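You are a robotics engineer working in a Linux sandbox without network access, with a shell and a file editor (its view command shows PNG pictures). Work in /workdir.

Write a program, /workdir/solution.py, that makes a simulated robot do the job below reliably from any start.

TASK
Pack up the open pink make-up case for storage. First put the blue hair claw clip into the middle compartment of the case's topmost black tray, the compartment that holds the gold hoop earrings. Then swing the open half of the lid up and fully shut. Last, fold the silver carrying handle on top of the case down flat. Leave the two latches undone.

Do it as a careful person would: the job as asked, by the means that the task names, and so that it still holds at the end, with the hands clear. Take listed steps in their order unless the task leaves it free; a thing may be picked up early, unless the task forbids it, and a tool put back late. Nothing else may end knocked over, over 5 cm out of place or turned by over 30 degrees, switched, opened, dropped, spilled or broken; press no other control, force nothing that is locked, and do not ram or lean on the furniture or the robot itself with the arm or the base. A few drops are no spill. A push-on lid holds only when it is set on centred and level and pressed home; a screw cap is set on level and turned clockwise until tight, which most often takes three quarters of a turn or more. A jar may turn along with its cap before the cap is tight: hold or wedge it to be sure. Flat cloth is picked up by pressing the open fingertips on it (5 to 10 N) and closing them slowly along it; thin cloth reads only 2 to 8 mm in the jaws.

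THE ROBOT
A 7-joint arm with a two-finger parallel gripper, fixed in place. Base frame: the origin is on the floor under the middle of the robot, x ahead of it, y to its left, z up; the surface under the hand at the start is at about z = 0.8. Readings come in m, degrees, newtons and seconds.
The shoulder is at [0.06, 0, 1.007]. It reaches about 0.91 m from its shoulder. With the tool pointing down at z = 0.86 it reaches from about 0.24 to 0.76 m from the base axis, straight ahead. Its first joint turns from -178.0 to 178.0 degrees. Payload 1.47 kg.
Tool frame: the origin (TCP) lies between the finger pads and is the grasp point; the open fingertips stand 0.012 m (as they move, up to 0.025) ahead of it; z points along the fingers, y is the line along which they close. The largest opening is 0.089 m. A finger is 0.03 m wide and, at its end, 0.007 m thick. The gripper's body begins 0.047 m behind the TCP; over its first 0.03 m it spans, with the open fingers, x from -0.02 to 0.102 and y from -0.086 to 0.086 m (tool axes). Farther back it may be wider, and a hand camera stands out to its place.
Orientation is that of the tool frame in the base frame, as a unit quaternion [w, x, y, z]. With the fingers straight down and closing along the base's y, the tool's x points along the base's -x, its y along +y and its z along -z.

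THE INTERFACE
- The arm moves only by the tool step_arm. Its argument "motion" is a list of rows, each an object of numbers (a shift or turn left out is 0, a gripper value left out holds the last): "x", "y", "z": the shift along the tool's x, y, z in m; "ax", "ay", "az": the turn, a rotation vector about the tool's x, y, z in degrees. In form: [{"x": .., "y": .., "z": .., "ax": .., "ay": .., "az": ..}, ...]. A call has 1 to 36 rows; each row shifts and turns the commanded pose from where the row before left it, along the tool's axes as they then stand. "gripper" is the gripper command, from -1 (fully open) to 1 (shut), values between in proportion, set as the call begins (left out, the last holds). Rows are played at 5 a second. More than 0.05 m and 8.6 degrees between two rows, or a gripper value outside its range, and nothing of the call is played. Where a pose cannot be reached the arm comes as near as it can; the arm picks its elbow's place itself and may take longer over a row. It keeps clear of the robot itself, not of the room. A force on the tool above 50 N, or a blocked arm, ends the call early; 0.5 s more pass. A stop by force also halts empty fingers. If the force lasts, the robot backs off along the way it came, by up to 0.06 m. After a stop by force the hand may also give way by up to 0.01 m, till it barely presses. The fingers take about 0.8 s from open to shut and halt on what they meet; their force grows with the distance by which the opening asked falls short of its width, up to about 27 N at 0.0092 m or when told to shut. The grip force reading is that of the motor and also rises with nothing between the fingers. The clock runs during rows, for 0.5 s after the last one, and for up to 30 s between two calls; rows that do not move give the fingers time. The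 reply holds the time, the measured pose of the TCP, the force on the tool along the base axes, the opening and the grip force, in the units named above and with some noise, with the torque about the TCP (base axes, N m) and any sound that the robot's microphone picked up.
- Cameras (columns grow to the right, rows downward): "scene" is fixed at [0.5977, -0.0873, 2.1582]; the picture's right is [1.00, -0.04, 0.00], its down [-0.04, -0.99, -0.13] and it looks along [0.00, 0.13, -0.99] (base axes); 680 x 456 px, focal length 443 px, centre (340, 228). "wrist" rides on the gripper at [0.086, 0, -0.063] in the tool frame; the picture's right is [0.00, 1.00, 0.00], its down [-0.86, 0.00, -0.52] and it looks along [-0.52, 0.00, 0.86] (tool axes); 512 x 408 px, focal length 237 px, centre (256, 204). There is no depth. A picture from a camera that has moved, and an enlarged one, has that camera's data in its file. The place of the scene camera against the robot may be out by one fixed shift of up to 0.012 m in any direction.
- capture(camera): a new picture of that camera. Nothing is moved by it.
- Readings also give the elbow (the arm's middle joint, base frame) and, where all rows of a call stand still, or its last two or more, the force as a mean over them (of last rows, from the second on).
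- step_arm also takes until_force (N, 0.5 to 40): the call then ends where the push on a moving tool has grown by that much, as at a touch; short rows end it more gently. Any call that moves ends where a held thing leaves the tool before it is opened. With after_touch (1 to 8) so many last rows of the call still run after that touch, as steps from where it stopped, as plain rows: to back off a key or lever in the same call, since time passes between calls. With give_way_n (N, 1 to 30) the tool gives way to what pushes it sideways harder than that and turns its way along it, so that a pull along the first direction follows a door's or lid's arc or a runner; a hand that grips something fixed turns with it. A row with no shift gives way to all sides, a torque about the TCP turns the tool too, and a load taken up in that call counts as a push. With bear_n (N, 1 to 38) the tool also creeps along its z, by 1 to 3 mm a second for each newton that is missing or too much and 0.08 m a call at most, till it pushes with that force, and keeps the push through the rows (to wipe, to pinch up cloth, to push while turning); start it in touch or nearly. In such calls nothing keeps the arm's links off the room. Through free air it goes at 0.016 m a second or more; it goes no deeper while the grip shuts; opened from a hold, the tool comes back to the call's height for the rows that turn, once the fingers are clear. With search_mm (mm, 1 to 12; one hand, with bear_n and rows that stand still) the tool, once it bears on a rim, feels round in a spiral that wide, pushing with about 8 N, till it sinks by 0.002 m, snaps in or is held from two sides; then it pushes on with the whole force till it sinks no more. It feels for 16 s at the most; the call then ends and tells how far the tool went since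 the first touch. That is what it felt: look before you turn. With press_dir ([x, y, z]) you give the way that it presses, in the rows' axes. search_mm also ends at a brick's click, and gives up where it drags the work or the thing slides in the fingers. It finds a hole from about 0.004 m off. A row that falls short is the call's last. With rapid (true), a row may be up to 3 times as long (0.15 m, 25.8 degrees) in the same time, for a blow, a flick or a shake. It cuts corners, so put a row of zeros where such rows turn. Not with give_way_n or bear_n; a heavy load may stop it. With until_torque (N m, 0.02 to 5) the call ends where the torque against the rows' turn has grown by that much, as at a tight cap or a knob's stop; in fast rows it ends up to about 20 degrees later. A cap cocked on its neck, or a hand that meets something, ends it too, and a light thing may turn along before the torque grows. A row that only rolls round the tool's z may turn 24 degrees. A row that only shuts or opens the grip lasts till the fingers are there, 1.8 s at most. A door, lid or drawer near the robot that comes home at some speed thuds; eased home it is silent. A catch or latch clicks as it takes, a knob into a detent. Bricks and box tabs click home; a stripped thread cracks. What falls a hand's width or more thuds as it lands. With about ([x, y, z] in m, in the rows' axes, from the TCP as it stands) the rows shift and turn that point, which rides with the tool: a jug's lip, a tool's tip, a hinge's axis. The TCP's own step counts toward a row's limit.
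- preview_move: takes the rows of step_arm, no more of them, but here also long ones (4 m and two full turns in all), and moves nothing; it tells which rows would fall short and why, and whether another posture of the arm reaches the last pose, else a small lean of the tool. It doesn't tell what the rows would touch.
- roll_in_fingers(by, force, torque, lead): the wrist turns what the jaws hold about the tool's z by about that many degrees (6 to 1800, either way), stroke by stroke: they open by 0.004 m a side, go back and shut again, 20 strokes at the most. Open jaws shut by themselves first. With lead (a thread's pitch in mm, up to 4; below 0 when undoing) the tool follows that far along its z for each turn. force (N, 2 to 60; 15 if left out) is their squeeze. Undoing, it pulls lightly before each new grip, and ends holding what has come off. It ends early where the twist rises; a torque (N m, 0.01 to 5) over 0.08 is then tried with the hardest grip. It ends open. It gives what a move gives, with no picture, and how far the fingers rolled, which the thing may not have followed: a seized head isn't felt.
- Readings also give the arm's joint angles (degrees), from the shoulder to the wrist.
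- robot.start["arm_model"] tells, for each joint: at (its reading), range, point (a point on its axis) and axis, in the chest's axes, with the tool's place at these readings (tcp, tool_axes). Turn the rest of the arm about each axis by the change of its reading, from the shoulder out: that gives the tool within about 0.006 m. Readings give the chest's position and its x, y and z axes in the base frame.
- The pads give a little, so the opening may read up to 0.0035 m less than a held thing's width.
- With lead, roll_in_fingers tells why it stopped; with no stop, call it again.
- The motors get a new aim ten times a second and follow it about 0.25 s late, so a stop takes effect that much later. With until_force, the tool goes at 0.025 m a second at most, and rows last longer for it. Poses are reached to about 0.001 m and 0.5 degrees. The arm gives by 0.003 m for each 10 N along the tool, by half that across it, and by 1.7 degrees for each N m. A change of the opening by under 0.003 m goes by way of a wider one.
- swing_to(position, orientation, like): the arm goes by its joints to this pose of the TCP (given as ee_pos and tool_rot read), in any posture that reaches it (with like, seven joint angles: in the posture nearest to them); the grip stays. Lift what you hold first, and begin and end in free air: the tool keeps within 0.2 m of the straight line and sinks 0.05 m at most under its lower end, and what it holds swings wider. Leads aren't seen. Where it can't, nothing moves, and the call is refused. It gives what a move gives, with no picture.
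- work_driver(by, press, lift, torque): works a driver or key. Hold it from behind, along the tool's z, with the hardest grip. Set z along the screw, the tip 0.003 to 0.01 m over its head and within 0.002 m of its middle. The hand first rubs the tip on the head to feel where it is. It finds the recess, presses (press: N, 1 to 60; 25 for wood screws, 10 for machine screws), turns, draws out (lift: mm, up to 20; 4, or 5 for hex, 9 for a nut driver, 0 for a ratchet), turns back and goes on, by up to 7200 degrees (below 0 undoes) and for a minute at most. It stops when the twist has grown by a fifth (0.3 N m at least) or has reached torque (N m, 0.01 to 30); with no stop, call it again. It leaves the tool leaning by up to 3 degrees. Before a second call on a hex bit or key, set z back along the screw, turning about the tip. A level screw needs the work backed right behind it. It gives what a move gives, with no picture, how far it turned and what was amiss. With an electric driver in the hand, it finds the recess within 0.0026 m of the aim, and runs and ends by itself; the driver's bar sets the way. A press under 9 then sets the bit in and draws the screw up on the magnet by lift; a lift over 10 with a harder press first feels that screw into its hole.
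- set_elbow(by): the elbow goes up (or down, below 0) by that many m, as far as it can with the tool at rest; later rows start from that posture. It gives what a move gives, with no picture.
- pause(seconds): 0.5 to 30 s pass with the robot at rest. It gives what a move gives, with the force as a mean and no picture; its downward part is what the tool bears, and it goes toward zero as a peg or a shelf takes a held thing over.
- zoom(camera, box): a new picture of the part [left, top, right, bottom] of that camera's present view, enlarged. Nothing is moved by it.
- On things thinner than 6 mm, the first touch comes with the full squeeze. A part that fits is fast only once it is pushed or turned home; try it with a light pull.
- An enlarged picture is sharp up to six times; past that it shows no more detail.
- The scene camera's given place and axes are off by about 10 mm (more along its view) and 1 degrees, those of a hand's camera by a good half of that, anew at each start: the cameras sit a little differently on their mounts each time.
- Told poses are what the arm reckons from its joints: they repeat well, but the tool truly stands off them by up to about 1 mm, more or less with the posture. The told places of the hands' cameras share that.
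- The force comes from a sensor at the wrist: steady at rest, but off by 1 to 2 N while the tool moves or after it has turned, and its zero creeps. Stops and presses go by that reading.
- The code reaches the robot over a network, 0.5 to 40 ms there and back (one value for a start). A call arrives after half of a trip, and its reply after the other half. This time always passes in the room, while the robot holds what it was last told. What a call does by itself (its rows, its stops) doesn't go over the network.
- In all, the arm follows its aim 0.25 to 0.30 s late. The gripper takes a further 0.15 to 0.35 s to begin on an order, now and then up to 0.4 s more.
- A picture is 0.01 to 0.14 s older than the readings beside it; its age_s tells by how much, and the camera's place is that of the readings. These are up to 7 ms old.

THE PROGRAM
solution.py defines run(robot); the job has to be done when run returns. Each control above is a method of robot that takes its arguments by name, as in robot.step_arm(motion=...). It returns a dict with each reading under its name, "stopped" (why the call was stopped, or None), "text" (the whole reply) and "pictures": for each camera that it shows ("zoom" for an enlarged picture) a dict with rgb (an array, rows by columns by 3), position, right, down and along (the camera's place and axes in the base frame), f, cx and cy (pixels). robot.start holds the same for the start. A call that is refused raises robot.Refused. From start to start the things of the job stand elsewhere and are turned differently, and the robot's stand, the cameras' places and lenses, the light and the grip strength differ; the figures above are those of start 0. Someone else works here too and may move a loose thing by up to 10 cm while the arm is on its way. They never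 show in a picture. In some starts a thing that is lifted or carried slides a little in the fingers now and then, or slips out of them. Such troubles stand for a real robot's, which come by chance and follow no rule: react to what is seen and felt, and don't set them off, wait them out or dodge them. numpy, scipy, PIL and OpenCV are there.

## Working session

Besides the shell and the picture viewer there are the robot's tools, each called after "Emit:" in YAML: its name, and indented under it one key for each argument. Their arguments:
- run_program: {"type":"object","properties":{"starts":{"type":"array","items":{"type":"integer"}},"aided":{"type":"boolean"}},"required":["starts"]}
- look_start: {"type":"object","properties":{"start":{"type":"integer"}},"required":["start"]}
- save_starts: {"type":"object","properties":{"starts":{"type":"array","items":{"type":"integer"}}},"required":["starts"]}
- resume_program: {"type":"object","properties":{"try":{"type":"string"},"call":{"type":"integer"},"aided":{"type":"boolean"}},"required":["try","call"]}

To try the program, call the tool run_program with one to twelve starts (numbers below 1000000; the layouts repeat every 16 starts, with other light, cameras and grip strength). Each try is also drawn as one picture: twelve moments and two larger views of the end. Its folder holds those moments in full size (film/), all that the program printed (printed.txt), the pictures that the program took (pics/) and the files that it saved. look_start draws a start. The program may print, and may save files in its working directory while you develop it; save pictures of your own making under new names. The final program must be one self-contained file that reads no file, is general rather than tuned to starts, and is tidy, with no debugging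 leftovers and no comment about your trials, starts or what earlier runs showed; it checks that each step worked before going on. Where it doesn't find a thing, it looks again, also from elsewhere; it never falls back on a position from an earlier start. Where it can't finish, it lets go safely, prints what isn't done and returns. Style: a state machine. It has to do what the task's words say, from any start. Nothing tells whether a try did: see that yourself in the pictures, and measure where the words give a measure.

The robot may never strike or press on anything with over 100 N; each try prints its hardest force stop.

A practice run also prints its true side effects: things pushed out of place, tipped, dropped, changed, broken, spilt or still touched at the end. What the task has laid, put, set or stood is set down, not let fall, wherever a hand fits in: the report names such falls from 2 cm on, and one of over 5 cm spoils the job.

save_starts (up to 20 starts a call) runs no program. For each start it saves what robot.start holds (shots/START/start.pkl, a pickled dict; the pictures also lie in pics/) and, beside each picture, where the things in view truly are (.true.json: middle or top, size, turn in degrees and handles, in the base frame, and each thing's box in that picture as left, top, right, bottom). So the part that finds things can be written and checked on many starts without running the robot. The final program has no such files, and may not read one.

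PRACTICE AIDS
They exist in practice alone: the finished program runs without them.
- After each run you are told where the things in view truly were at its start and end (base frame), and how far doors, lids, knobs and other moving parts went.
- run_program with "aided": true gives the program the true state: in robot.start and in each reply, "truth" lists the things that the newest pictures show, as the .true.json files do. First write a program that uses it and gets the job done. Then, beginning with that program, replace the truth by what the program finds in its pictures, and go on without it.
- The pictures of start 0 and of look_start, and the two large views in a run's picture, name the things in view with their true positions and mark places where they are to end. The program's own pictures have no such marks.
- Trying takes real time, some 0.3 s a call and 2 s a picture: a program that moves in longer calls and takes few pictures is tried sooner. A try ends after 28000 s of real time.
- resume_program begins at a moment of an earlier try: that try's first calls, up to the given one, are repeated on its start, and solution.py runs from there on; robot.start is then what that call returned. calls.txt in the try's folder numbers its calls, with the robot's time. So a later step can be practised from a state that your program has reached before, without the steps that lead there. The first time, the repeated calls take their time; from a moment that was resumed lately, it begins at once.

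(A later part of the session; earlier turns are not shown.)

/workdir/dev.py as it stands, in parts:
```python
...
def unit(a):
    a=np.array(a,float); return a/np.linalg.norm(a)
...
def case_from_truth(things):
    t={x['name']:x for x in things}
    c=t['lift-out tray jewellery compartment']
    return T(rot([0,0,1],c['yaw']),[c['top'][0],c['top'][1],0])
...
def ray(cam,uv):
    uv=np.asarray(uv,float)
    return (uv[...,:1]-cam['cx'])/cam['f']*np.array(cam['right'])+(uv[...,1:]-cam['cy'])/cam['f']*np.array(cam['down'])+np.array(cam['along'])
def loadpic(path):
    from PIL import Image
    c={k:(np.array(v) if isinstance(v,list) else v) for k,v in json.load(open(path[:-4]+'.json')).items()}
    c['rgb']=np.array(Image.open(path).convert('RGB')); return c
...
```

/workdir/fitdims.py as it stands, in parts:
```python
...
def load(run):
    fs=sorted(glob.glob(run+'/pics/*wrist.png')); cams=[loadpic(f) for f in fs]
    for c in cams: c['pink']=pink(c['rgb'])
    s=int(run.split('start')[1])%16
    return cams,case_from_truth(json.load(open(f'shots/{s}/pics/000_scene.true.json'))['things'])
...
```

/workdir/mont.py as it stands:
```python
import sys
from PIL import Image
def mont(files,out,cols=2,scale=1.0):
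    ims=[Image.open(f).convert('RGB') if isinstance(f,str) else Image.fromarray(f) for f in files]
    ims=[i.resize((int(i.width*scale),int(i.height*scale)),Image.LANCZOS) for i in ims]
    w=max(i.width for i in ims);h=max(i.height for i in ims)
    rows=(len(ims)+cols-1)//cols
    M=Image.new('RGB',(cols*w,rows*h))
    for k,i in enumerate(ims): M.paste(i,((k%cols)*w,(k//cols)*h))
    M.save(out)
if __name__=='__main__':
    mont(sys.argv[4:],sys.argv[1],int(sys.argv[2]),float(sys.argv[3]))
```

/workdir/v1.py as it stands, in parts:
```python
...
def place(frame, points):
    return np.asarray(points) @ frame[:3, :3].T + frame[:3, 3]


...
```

```bash
cd /workdir && cat fake.py && cat rep.py && ls && ls runs
```

```text
"""kinematic stand-in: checks reach, routes and clearances for every stand"""
import sys,time,pickle,json,io,contextlib; sys.path.insert(0,'/workdir')
import numpy as np, solution as S, dev
from scipy.spatial.transform import Rotation as Rot
np.set_printoptions(precision=3,suppress=True,linewidth=170)
class Fake:
    class Refused(Exception): pass
    def __init__(s,n):
        s.start=pickle.load(open(f'/workdir/shots/{n}/start.pkl','rb')); s.arm=S.Arm(s.start)
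        s.arm.high[3]=np.radians(176)
        s.q=np.radians(s.start['arm_model']['at']); s.w=.0888; s.t=0; s.obj=0; s.Q=[]
        th=json.load(open(f'/workdir/shots/{n}/pics/000_scene.true.json'))['things']+json.load(open(f'/workdir/shots/{n}/pics/000_wrist.true.json'))['things']
        s.C=dev.case_from_truth(th); s.C[2,3]=.8; s.yaw=np.degrees(np.arctan2(s.C[1,0],s.C[0,0]))
        c=[x for x in th if x['name']=='hair claw clip'][0]
        s.clip=(*S.place(np.linalg.inv(s.C),c['centre'])[:2],c['yaw']-s.yaw)
    def step_arm(s,motion,gripper=None,**kw):
        M=s.arm.forward(s.q)[0]; assert 1<=len(motion)<=36
        if gripper is not None: s.w=max(s.obj,.0888*(1-gripper)/2)
        for r in motion:
            d=np.array([r.get(k,0) for k in 'x y z ax ay az'.split()])
            assert np.linalg.norm(d[:3])<.05 and np.linalg.norm(d[3:])<8.6,d
            M=M@S.pose(S.turn(d[3:],1),d[:3]); q=s.arm.follow(s.q,[M]); s.t+=max(.2,np.linalg.norm(d[:3])/.025*('until_force' in kw))
            if q is None: print('SHORT'); break
            s.q=q[0]; s.Q.append(s.q)
        M=s.arm.forward(s.q)[0]; s.t+=.5
        return {'ee_pos':M[:3,3],'tool_rot':dev.R2q(M[:3,:3]),'joint angles':np.degrees(s.q),'gripper_width':s.w,'stopped':None,'time':round(s.t,1),'force':[0,0,0]}
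    def preview_move(s,motion): return {}
class Job(S.Job):
    def look(s,camera='wrist'): return None
    def zoom(s,*a): return None
    def confirm_case(s): pass
    def survey(s):
        here=s.tool; s.move([S.pose(here[:3,:3],(0.27,0.6*here[1,3],1.33))]); r=s.robot
        s.scene=S.Scene([*r.C[:3,3],r.yaw,92,0,0,0,0,0,0]); s.trail=[]; return s.measure
    def measure(s):
        for v in S.MEASURING_VIEWS: s.travel(v)
        s.case_known=True; return s.next_step()
    def find_clip(s,view):
        if s.visits[s.stow_clip]: return S.Clip(None,None,0,S.COMPARTMENT,0)
        x,y,yaw=s.robot.clip; c=S.CLIP@S.turn(S.Z,yaw).T+(x,y,0); return S.Clip(c,S.middle(c),yaw,S.DESK,0)
    def grip(s,o):
        s.robot.obj=.024 if (o==0 and not s.done['clip stowed']) else 0; super().grip(o)
    def check_lid(s):
        if not s.travel(S.END_VIEWS[0],False): print('NO endview')
        s.done['lid shut']=s.scene.lid_angle<1
        return s.check_handle if s.done['lid shut'] else s.shut_lid
    def check_handle(s):
        if not s.travel(S.TOP_VIEWS[0],False): print('NO topview')
        s.done['handle folded']=s.visits[s.fold_handle]>0
        return None if s.done['handle folded'] else s.fold_handle
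    def enter(s,way,*a,**k):
        ok=super().enter(way,*a,**k); s.log.append(f' {s.last_strain:.1f}' if ok else '-'); return ok
def trial(n,clip=None,verbose=False):
    r=Fake(n)
    if clip is not None: r.clip=clip
    j=Job(r); j.log=[]; o=io.StringIO(); t=time.time()
    with contextlib.redirect_stdout(o): j.run()
    L=o.getvalue().split('\n')
    if verbose: print(o.getvalue())
    Q=np.degrees(r.Q)
    print(n,np.round(r.clip,2),''.join(j.log)[:110],[l for l in L if l and l.split()[0] not in('STATE','grip','touch','swept','home')][:4],'T',round(r.t),'cpu',round(time.time()-t,1),'J4',Q[:,3].min().round(),Q[:,3].max().round(),'max',np.abs(Q).max(0).round())
if __name__=='__main__':
    for n in (map(int,sys.argv[1:]) if sys.argv[1:] else range(16)): trial(n,verbose=len(sys.argv)==2)
import sys,glob,re
for d in sorted(glob.glob(f'/workdir/runs/{sys.argv[1]}_*')):
    L=open(d+'/printed.txt').read().split('\n')
    print('==',d.split('/')[-1],' | '.join(re.sub(r'\s+',' ',l)[:int(sys.argv[2]) if len(sys.argv)>2 else 120] for l in L if l and not l.startswith(('STATE','swept'))))
__pycache__
coll.py
dev.py
fake.py
fitdims.py
mont.py
old_test.py
pics
rep.py
runs
shots
solution.py
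start0
tclip.py
tperc.py
v1.py
wire.py
002_start0
003_start0
004_start0
005_start0
006_start10
006_start9
007_start15
007_start3
007_start6
008_start15
009_start0
009_start10
009_start12
009_start2
009_start8
009_start9
```

View /workdir/start0/pics/000_scene.png

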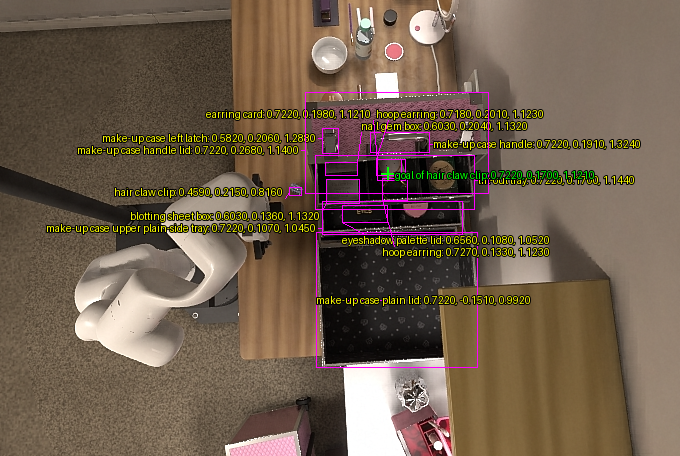

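```bash
cd /workdir && ls runs/009_start12 runs/009_start12/film; cat runs/009_start12/calls.txt | head -45; cat dev.py | head -80; python3 fake.py 2>&1 | cut -c1-230
```

```text
runs/009_start12:
calls.txt
film
film.png
pics
printed.txt
solution.py

runs/009_start12/film:
00_0s.png
01_10s.png
02_25s.png
03_42s.png
04_55s.png
05_98s.png
06_140s.png
07_177s.png
08_197s.png
09_240s.png
10_270s.png
11_314s.png
1 0.0 s capture
2 0.1 s capture
3 1.2 s step_arm
4 1.2 s capture
5 1.2 s capture
6 3.9 s preview_move
7 10.0 s step_arm
8 10.0 s capture
9 10.1 s preview_move
10 13.8 s step_arm
11 13.8 s capture
12 13.9 s preview_move
13 17.8 s step_arm
14 17.8 s capture
15 20.4 s step_arm
16 20.5 s preview_move
17 24.8 s step_arm
18 24.8 s capture
19 24.8 s zoom
20 25.0 s preview_move
21 27.4 s step_arm
22 29.3 s step_arm
23 29.3 s capture
24 29.3 s zoom
25 30.1 s step_arm
26 34.2 s step_arm
27 36.7 s step_arm
28 38.2 s step_arm
29 39.1 s preview_move
30 42.2 s step_arm
31 43.2 s step_arm
32 46.1 s step_arm
33 46.1 s preview_move
34 47.8 s step_arm
35 47.8 s capture
36 47.9 s zoom
37 48.0 s preview_move
38 52.1 s step_arm
39 52.1 s capture
40 52.5 s preview_move
41 55.0 s step_arm
42 55.0 s capture
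43 55.0 s zoom
44 85.0 s preview_move
45 92.8 s step_arm
import numpy as np, json, pickle, os, glob
from scipy.spatial.transform import Rotation as Rot
np.set_printoptions(precision=4,suppress=True,linewidth=170)
def q2R(q): return Rot.from_quat([q[1],q[2],q[3],q[0]]).as_matrix()
def R2q(R):
    x,y,z,w=Rot.from_matrix(R).as_quat(); return [float(w),float(x),float(y),float(z)]
def unit(a):
    a=np.array(a,float); return a/np.linalg.norm(a)
def frame(z,x):
    z=unit(z); x=np.array(x,float); x=unit(x-z*(x@z))
    return np.c_[x,np.cross(z,x),z]
def rot(axis,deg): return Rot.from_rotvec(unit(axis)*np.radians(deg)).as_matrix()
def T(R,p):
    M=np.eye(4); M[:3,:3]=R; M[:3,3]=p; return M
def case_from_truth(things):
    t={x['name']:x for x in things}
    c=t['lift-out tray jewellery compartment']
    return T(rot([0,0,1],c['yaw']),[c['top'][0],c['top'][1],0])
def project(cam,P):
    d=np.asarray(P,float)-cam['position']; z=d@cam['along']
    return np.stack([cam['cx']+cam['f']*(d@cam['right'])/z,cam['cy']+cam['f']*(d@cam['down'])/z],-1)
def ray(cam,uv):
    uv=np.asarray(uv,float)
    return (uv[...,:1]-cam['cx'])/cam['f']*np.array(cam['right'])+(uv[...,1:]-cam['cy'])/cam['f']*np.array(cam['down'])+np.array(cam['along'])
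def loadpic(path):
    from PIL import Image
    c={k:(np.array(v) if isinstance(v,list) else v) for k,v in json.load(open(path[:-4]+'.json')).items()}
    c['rgb']=np.array(Image.open(path).convert('RGB')); return c
class Dev:
    def __init__(s,robot): s.robot=robot; s.r=robot.start
    @property
    def pose(s): return T(q2R(s.r['tool_rot']),s.r['ee_pos'])
    def show(s,tag=''):
        r=s.r; print(tag,'t',r['time'],'p',r['ee_pos'],'F',r['force'],'M',r['torque'],'w',r['gripper_width'],r['grasp_force'],'q',r['joint angles'],'stop',r['stopped'],[l for l in r['text'].split('\n') if 'sound' in l or 'hear' in l or 'short' in l])
    def rows(s,poses,step=0.04,turn=7):
        rows=[];A=s.pose
        for B in poses:
            rv=Rot.from_matrix(A[:3,:3].T@B[:3,:3]).as_rotvec()
            n=int(max(1,np.ceil(np.linalg.norm(B[:3,3]-A[:3,3])/step),np.ceil(np.degrees(np.linalg.norm(rv))/turn)))
            for i in range(n):
                R=A[:3,:3]@Rot.from_rotvec(rv*i/n).as_matrix()
                d=R.T@(B[:3,3]-A[:3,3])/n
                rows.append(dict(zip(['x','y','z','ax','ay','az'],map(float,[*d,*np.degrees(rv/n)]))))
            A=B
        return rows
    def go(s,*poses,step=0.04,turn=7,**kw):
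        rows=s.rows(poses,step,turn)
        for i in range(0,len(rows),36):
            s.r=s.robot.step_arm(motion=rows[i:i+36],**kw)
            if s.r['stopped']: break
        return s.r
    def grip(s,g,n=5):
        s.r=s.robot.step_arm(motion=[{}]*n,gripper=g); return s.r
    def swing(s,M,like=None):
        kw={} if like is None else dict(like=[float(a) for a in like])
        s.r=s.robot.swing_to(position=[float(a) for a in M[:3,3]],orientation=R2q(M[:3,:3]),**kw); return s.r
    def cap(s,c='wrist'): return s.robot.capture(camera=c)['pictures'][c]
    def zoom_at(s,c,cam,P,half):
        uv=project(cam,P); h,w=cam['rgb'].shape[:2]
        x=np.clip(uv[0],half,w-half); y=np.clip(uv[1],half*h/w,h-half*h/w)
        return s.robot.zoom(camera=c,box=[int(x-half),int(y-half*h/w),int(x+half),int(y+half*h/w)])['pictures']['zoom']
class Kin:
    def __init__(s,start):
        m=start['arm_model']; ch=np.array(start['chest position']); A=np.array(start['chest axes']).T
        s.q0=np.radians(m['at']); s.lim=np.radians(m['range'])
        s.P=np.array(m['point'])@A.T+ch; s.W=np.array(m['axis'])@A.T; s.W/=np.linalg.norm(s.W,axis=1)[:,None]
        U,_,V=np.linalg.svd(A@np.array(m['tool_axes']).T)
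        s.M=T(U@V,A@np.array(m['tcp'])+ch)
        s.K=[np.array([[0,-w[2],w[1]],[w[2],0,-w[0]],[-w[1],w[0],0]]) for w in s.W]
    def chain(s,q):
        G=np.eye(4); out=[]
        for i in range(7):
            a=q[i]-s.q0[i]; K=s.K[i]; R=np.eye(3)+np.sin(a)*K+(1-np.cos(a))*K@K
            G=G@T(R,s.P[i]-R@s.P[i]); out.append(G)
        return out
    def fk(s,q):
        Gs=s.chain(q); M=Gs[-1]@s.M
        P=np.array([G[:3,:3]@p+G[:3,3] for G,p in zip(Gs,s.P)]); W=np.array([G[:3,:3]@w for G,w in zip(Gs,s.W)])
        return M,P,W
    def ik(s,M,q,pref=None,n=60):
0 [ -0.26   0.04 -31.  ]  0.3 0.1 0.4 0.1------- 0.2- 0.6 0.2 0.3 2.7 0.3 0.1 0.2 0.1 0.1 ['The case is packed.'] T 135 cpu 2.0 J4 55.0 153.0 max [100.  93. 101. 153.  71. 139. 138.]
1 [ -0.31  -0.24 128.  ]  0.3 0.2 0.4 0.1 0.8 0.5 0.1 0.6 2.2 0.7 0.1 0.2 0.1 0.1 ['The case is packed.'] T 132 cpu 1.4 J4 72.0 171.0 max [ 78.  90. 102. 171.  63. 137. 139.]
2 [ -0.43   0.16 -79.  ]  0.4 0.2 0.7 0.2 0.9 0.8 0.2 0.4 1.9 0.7 0.1 0.2 0.1 0.2 ['The case is packed.'] T 144 cpu 2.3 J4 42.0 153.0 max [ 77.  69. 108. 153.  75. 138. 145.]
3 [ -0.3    0.23 140.  ]  0.3 0.1 0.4 0.1 0.2 0.6 0.1 0.5 1.6 0.9 0.1 0.1 0.1 0.2 ['The case is packed.'] T 135 cpu 1.5 J4 50.0 156.0 max [ 72.  73.  97. 156.  64. 134. 141.]
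4 [ -0.3    0.11 -84.  ]  0.8 0.4 0.4 0.2 0.6 0.7 3.7 1.8 1.6 0.3 0.1 0.2 0.1 0.1 ['The case is packed.'] T 145 cpu 3.3 J4 35.0 151.0 max [ 61.  83. 122. 151.  80. 133. 147.]
5 [ -0.37  -0.15 149.  ]  0.4 0.2 0.4 0.2 2.4 0.6 0.1 0.5 1.4 0.9 0.1 0.2 0.1 0.2 ['The case is packed.'] T 141 cpu 2.1 J4 49.0 172.0 max [100.  73.  68. 172. 101. 139. 155.]
6 [ -0.33   0.08 -42.  ]  0.3 0.2 0.2 0.1 0.2 0.4 0.1 0.3 2.1 0.3 0.1 0.2 0.1 0.1 ['The case is packed.'] T 132 cpu 1.4 J4 61.0 160.0 max [ 78.  92. 100. 160.  77. 137. 140.]
7 [  -0.34   -0.12 -122.  ]  0.6 0.4 0.3 0.2 1.1 0.3 0.2 0.4 1.1 0.4 0.1 0.2 0.1 0.2 ['The case is packed.'] T 137 cpu 1.5 J4 39.0 160.0 max [ 85.  68.  61. 160.  97. 133. 152.]
8 [  -0.44   -0.03 -129.  ]  0.5 0.3 0.5 0.2------- 2.8- 0.7 0.3 0.5 1.2 0.7 0.1 0.2 0.1 0.2 ['The case is packed.'] T 145 cpu 8.6 J4 40.0 158.0 max [ 80.  68. 103. 158. 100. 131. 165.]
9 [  -0.26   -0.07 -163.  ]  0.4 0.3 0.6 0.2-------- 3.3 1.1 0.1 1.0 1.8 1.5 0.2 0.2 0.1 0.3 ['The case is packed.'] T 148 cpu 2.8 J4 60.0 167.0 max [100.  81. 102. 167.  89. 139. 138.]
10 [ -0.33   0.17 -13.  ]  0.4 0.2 0.3 0.1 0.1 0.7 0.2 0.2 1.2 0.4 0.2 0.2 0.1 0.2 ['The case is packed.'] T 139 cpu 1.7 J4 29.0 139.0 max [ 92.  58.  56. 139.  95. 132. 150.]
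11 [ -0.35   0.19 115.  ]  0.3 0.2 0.6 0.2 1.1 0.6 0.1 1.0 2.2 1.4 0.2 0.1 0.1 0.2 ['The case is packed.'] T 136 cpu 1.5 J4 65.0 161.0 max [ 72.  79.  99. 161.  62. 134. 148.]
12 [-0.44 -0.02  6.  ]  0.5 0.2 0.9 0.2 1.9 2.5 0.4 0.5--- 8.2 0.9 0.2 1.0 0.2 0.1 ['The case is packed.'] T 140 cpu 5.3 J4 62.0 169.0 max [109. 112. 116. 169. 128. 142. 166.]
13 [-0.35 -0.21 37.  ]  0.2 0.1 0.4 0.1 2.2 0.7 0.1 0.4 1.8 0.9 0.1 0.2 0.1 0.1 ['The case is packed.'] T 141 cpu 1.9 J4 42.0 165.0 max [ 81.  74.  95. 165.  80. 134. 154.]
14 [ -0.31  -0.11 -15.  ]  0.4 0.3 0.6 0.2 1.9 0.6 0.1 1.1 1.9 1.6 0.2 0.2 0.1 0.3 ['The case is packed.'] T 138 cpu 1.9 J4 59.0 170.0 max [100.  81. 104. 170.  69. 139. 141.]
15 [ -0.35   0.06 114.  ]  0.4 0.2 0.4 0.2 0.5 0.6 0.1 0.5 1.3 0.9 0.1 0.2 0.1 0.2 ['The case is packed.'] T 137 cpu 1.7 J4 49.0 153.0 max [100.  73.  62. 153. 100. 139. 155.]
```

View /workdir/runs/009_start12/film.png

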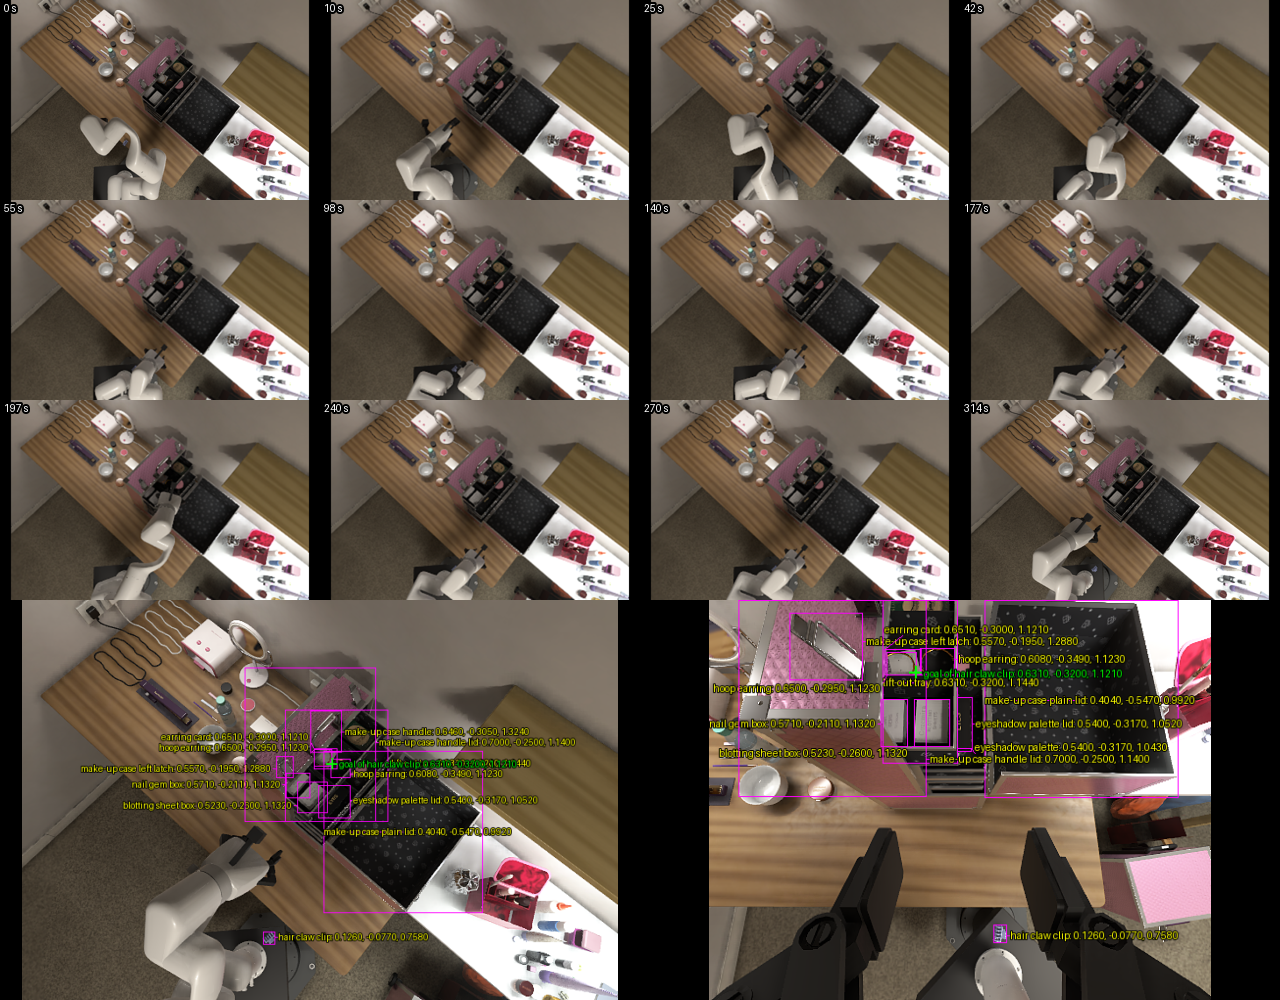

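```bash
cd /workdir && python3 - <<'E'
import json,numpy as np,sys
import dev, solution as S
np.set_printoptions(precision=3,suppress=True,linewidth=170)
for n in range(16):
    th=json.load(open(f'shots/{n}/pics/000_scene.true.json'))['things']+json.load(open(f'shots/{n}/pics/000_wrist.true.json'))['things']
    C=dev.case_from_truth(th); C[2,3]=.8
    print(n,'case',C[:2,3],round(np.degrees(np.arctan2(C[1,0],C[0,0]))),'base in case',S.place(np.linalg.inv(C),[.06,0,.743]))
th=json.load(open(f'shots/0/pics/000_scene.true.json'))['things']
C=dev.case_from_truth(th); C[2,3]=.8
for t in th:
    print(t['name'],{k:(S.place(np.linalg.inv(C),v) if k in('centre','top') else v) for k,v in t.items() if k in('centre','top','size','yaw')})
E
```

```text
0 case [0.722 0.17 ] 0 base in case [-0.662 -0.17  -0.057]
1 case [0.672 0.17 ] 0 base in case [-0.612 -0.17  -0.057]
2 case [ 0.631 -0.32 ] -45 base in case [-0.63  -0.177 -0.057]
3 case [0.672 0.22 ] 0 base in case [-0.612 -0.22  -0.057]
4 case [ 0.525 -0.426] -45 base in case [-0.63  -0.028 -0.057]
5 case [0.672 0.17 ] 0 base in case [-0.612 -0.17  -0.057]
6 case [0.722 0.12 ] 0 base in case [-0.662 -0.12  -0.057]
7 case [ 0.525 -0.426] -45 base in case [-0.63  -0.028 -0.057]
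8 case [ 0.595 -0.355] -45 base in case [-0.629 -0.127 -0.057]
9 case [0.622 0.17 ] 0 base in case [-0.562 -0.17  -0.057]
10 case [ 0.595 -0.426] -45 base in case [-0.68  -0.077 -0.057]
11 case [0.622 0.22 ] 0 base in case [-0.562 -0.22  -0.057]
12 case [ 0.631 -0.32 ] -45 base in case [-0.63  -0.177 -0.057]
13 case [0.672 0.27 ] 0 base in case [-0.612 -0.27  -0.057]
14 case [0.622 0.17 ] 0 base in case [-0.562 -0.17  -0.057]
15 case [0.672 0.17 ] 0 base in case [-0.612 -0.17  -0.057]
hair claw clip {'centre': array([-0.263,  0.045,  0.016]), 'size': [0.041, 0.012, 0.032], 'yaw': -31.0}
lift-out tray jewellery compartment {'top': array([0.   , 0.   , 0.321]), 'size': [0.108, 0.134], 'yaw': 0.0}
make-up case plain lid {'centre': array([ 0.   , -0.321,  0.192])}
make-up case handle {'centre': array([0.   , 0.021, 0.524])}
blotting sheet box {'centre': array([-0.119, -0.034,  0.332]), 'size': [0.074, 0.05, 0.022], 'yaw': -1.0}
make-up case left latch {'centre': array([-0.14 ,  0.036,  0.488])}
nail gem box {'centre': array([-0.119,  0.034,  0.332]), 'size': [0.074, 0.05, 0.022], 'yaw': 1.0}
eyeshadow palette lid {'centre': array([-0.066, -0.062,  0.252])}
eyeshadow palette {'centre': array([-0.066, -0.062,  0.243]), 'size': [0.11, 0.07, 0.009], 'yaw': 1.0}
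hoop earring {'centre': array([ 0.005, -0.037,  0.323]), 'size': [0.06, 0.06, 0.003], 'yaw': 10.0}
lift-out tray {'centre': array([0.   , 0.   , 0.344]), 'size': [0.356, 0.143, 0.052], 'yaw': 0.0}
hoop earring {'centre': array([-0.004,  0.031,  0.323]), 'size': [0.062, 0.062, 0.003], 'yaw': -90.0}
earring card {'centre': array([0.   , 0.028, 0.321]), 'size': [0.056, 0.066, 0.001], 'yaw': 14.0}
make-up case upper plain-side tray {'centre': array([ 0.   , -0.063,  0.245])}
make-up case handle lid {'centre': array([0.   , 0.098, 0.34 ])}
make-up case upper handle-side tray {'centre': array([0.   , 0.062, 0.245])}
```

```bash
cd /workdir && ls runs/009_start12/pics | grep png | head -12; python3 mont.py /tmp/m.png 2 1 shots/12/pics/000_scene.png shots/9/pics/000_scene.png shots/4/pics/000_scene.png $(ls runs/009_start12/pics/*wrist.png | sed -n 4p)
```

```text
000_scene.png
000_wrist.png
001_scene.png
002_wrist.png
004_scene.png
005_wrist.png
009_wrist.png
012_wrist.png
016_wrist.png
021_wrist.png
022_zoom.png
026_wrist.png
```

View /tmp/m.png

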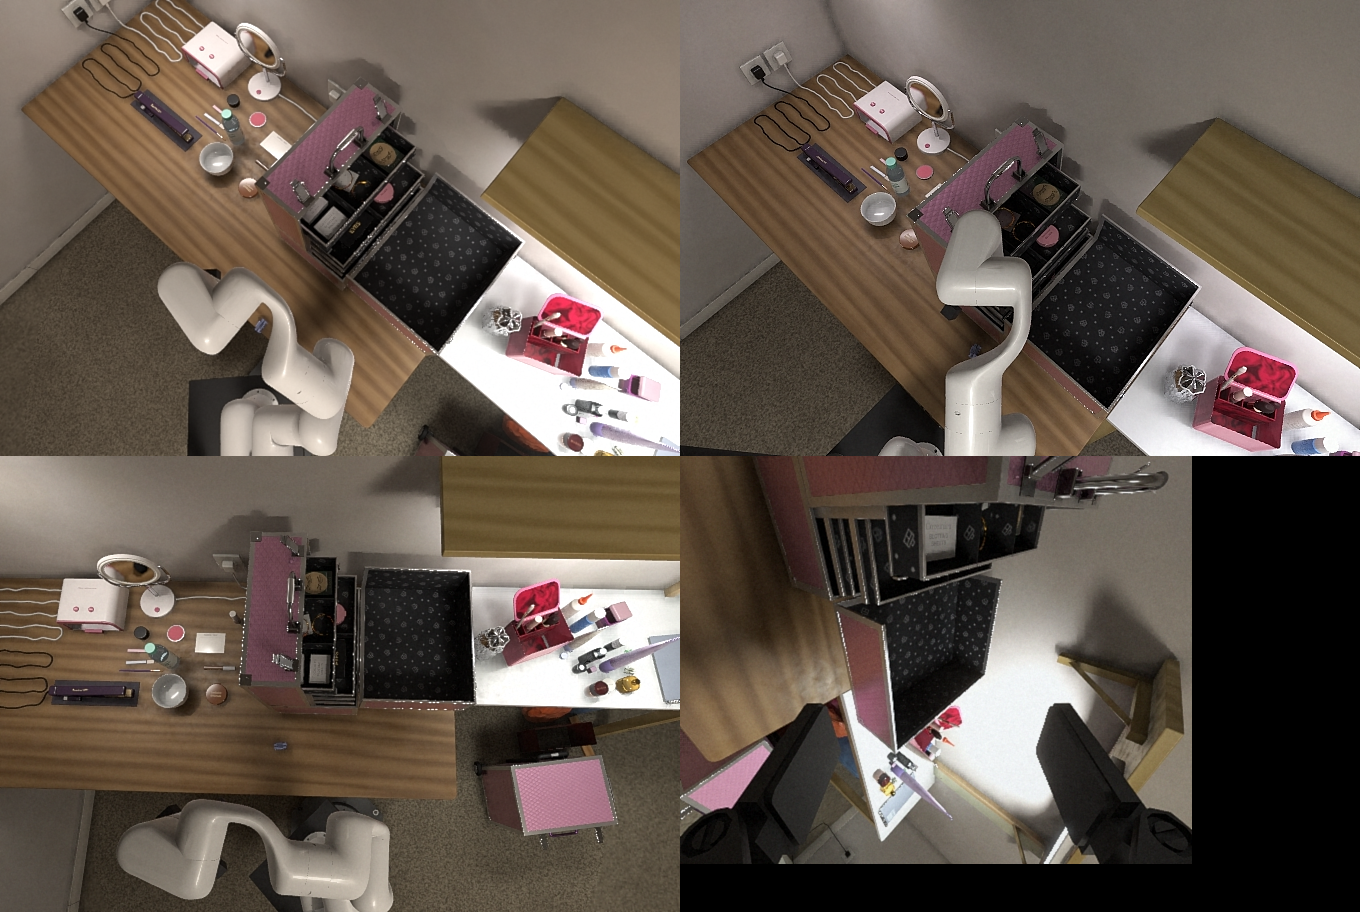

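```bash
cd /workdir && python3 - <<'E'
import json,numpy as np,sys,re
import dev, solution as S
def C_of(n):
    th=json.load(open(f'shots/{n}/pics/000_scene.true.json'))['things']+json.load(open(f'shots/{n}/pics/000_wrist.true.json'))['things']
    C=dev.case_from_truth(th); C[2,3]=.8; return C
def tri(obs):
    A=np.zeros((3,3));b=np.zeros(3)
    for n,f,uv in obs:
        c=dev.loadpic(f); Ci=np.linalg.inv(C_of(n)); o=S.place(Ci,c['position']); d=Ci[:3,:3]@dev.unit(dev.ray(c,uv)); M=np.eye(3)-np.outer(d,d); A+=M;b+=M@o
    return np.linalg.solve(A,b)
import glob
w=sorted(glob.glob('runs/009_start12/pics/*wrist.png'))[3]
print(tri([(12,'shots/12/pics/000_scene.png',(483,195)),(9,'shots/9/pics/000_scene.png',(457,209)),(4,'shots/4/pics/000_scene.png',(442,97)),(12,w,(1180-680,730-456))]))
print(tri([(12,'shots/12/pics/000_scene.png',(560,97)),(9,'shots/9/pics/000_scene.png',(537,118)),(12,w,(1178-680,660-456))]))
E
```

```text
[ 0.0186 -0.2678  0.6744]
[ 0.2741 -0.2662  0.6775]
```

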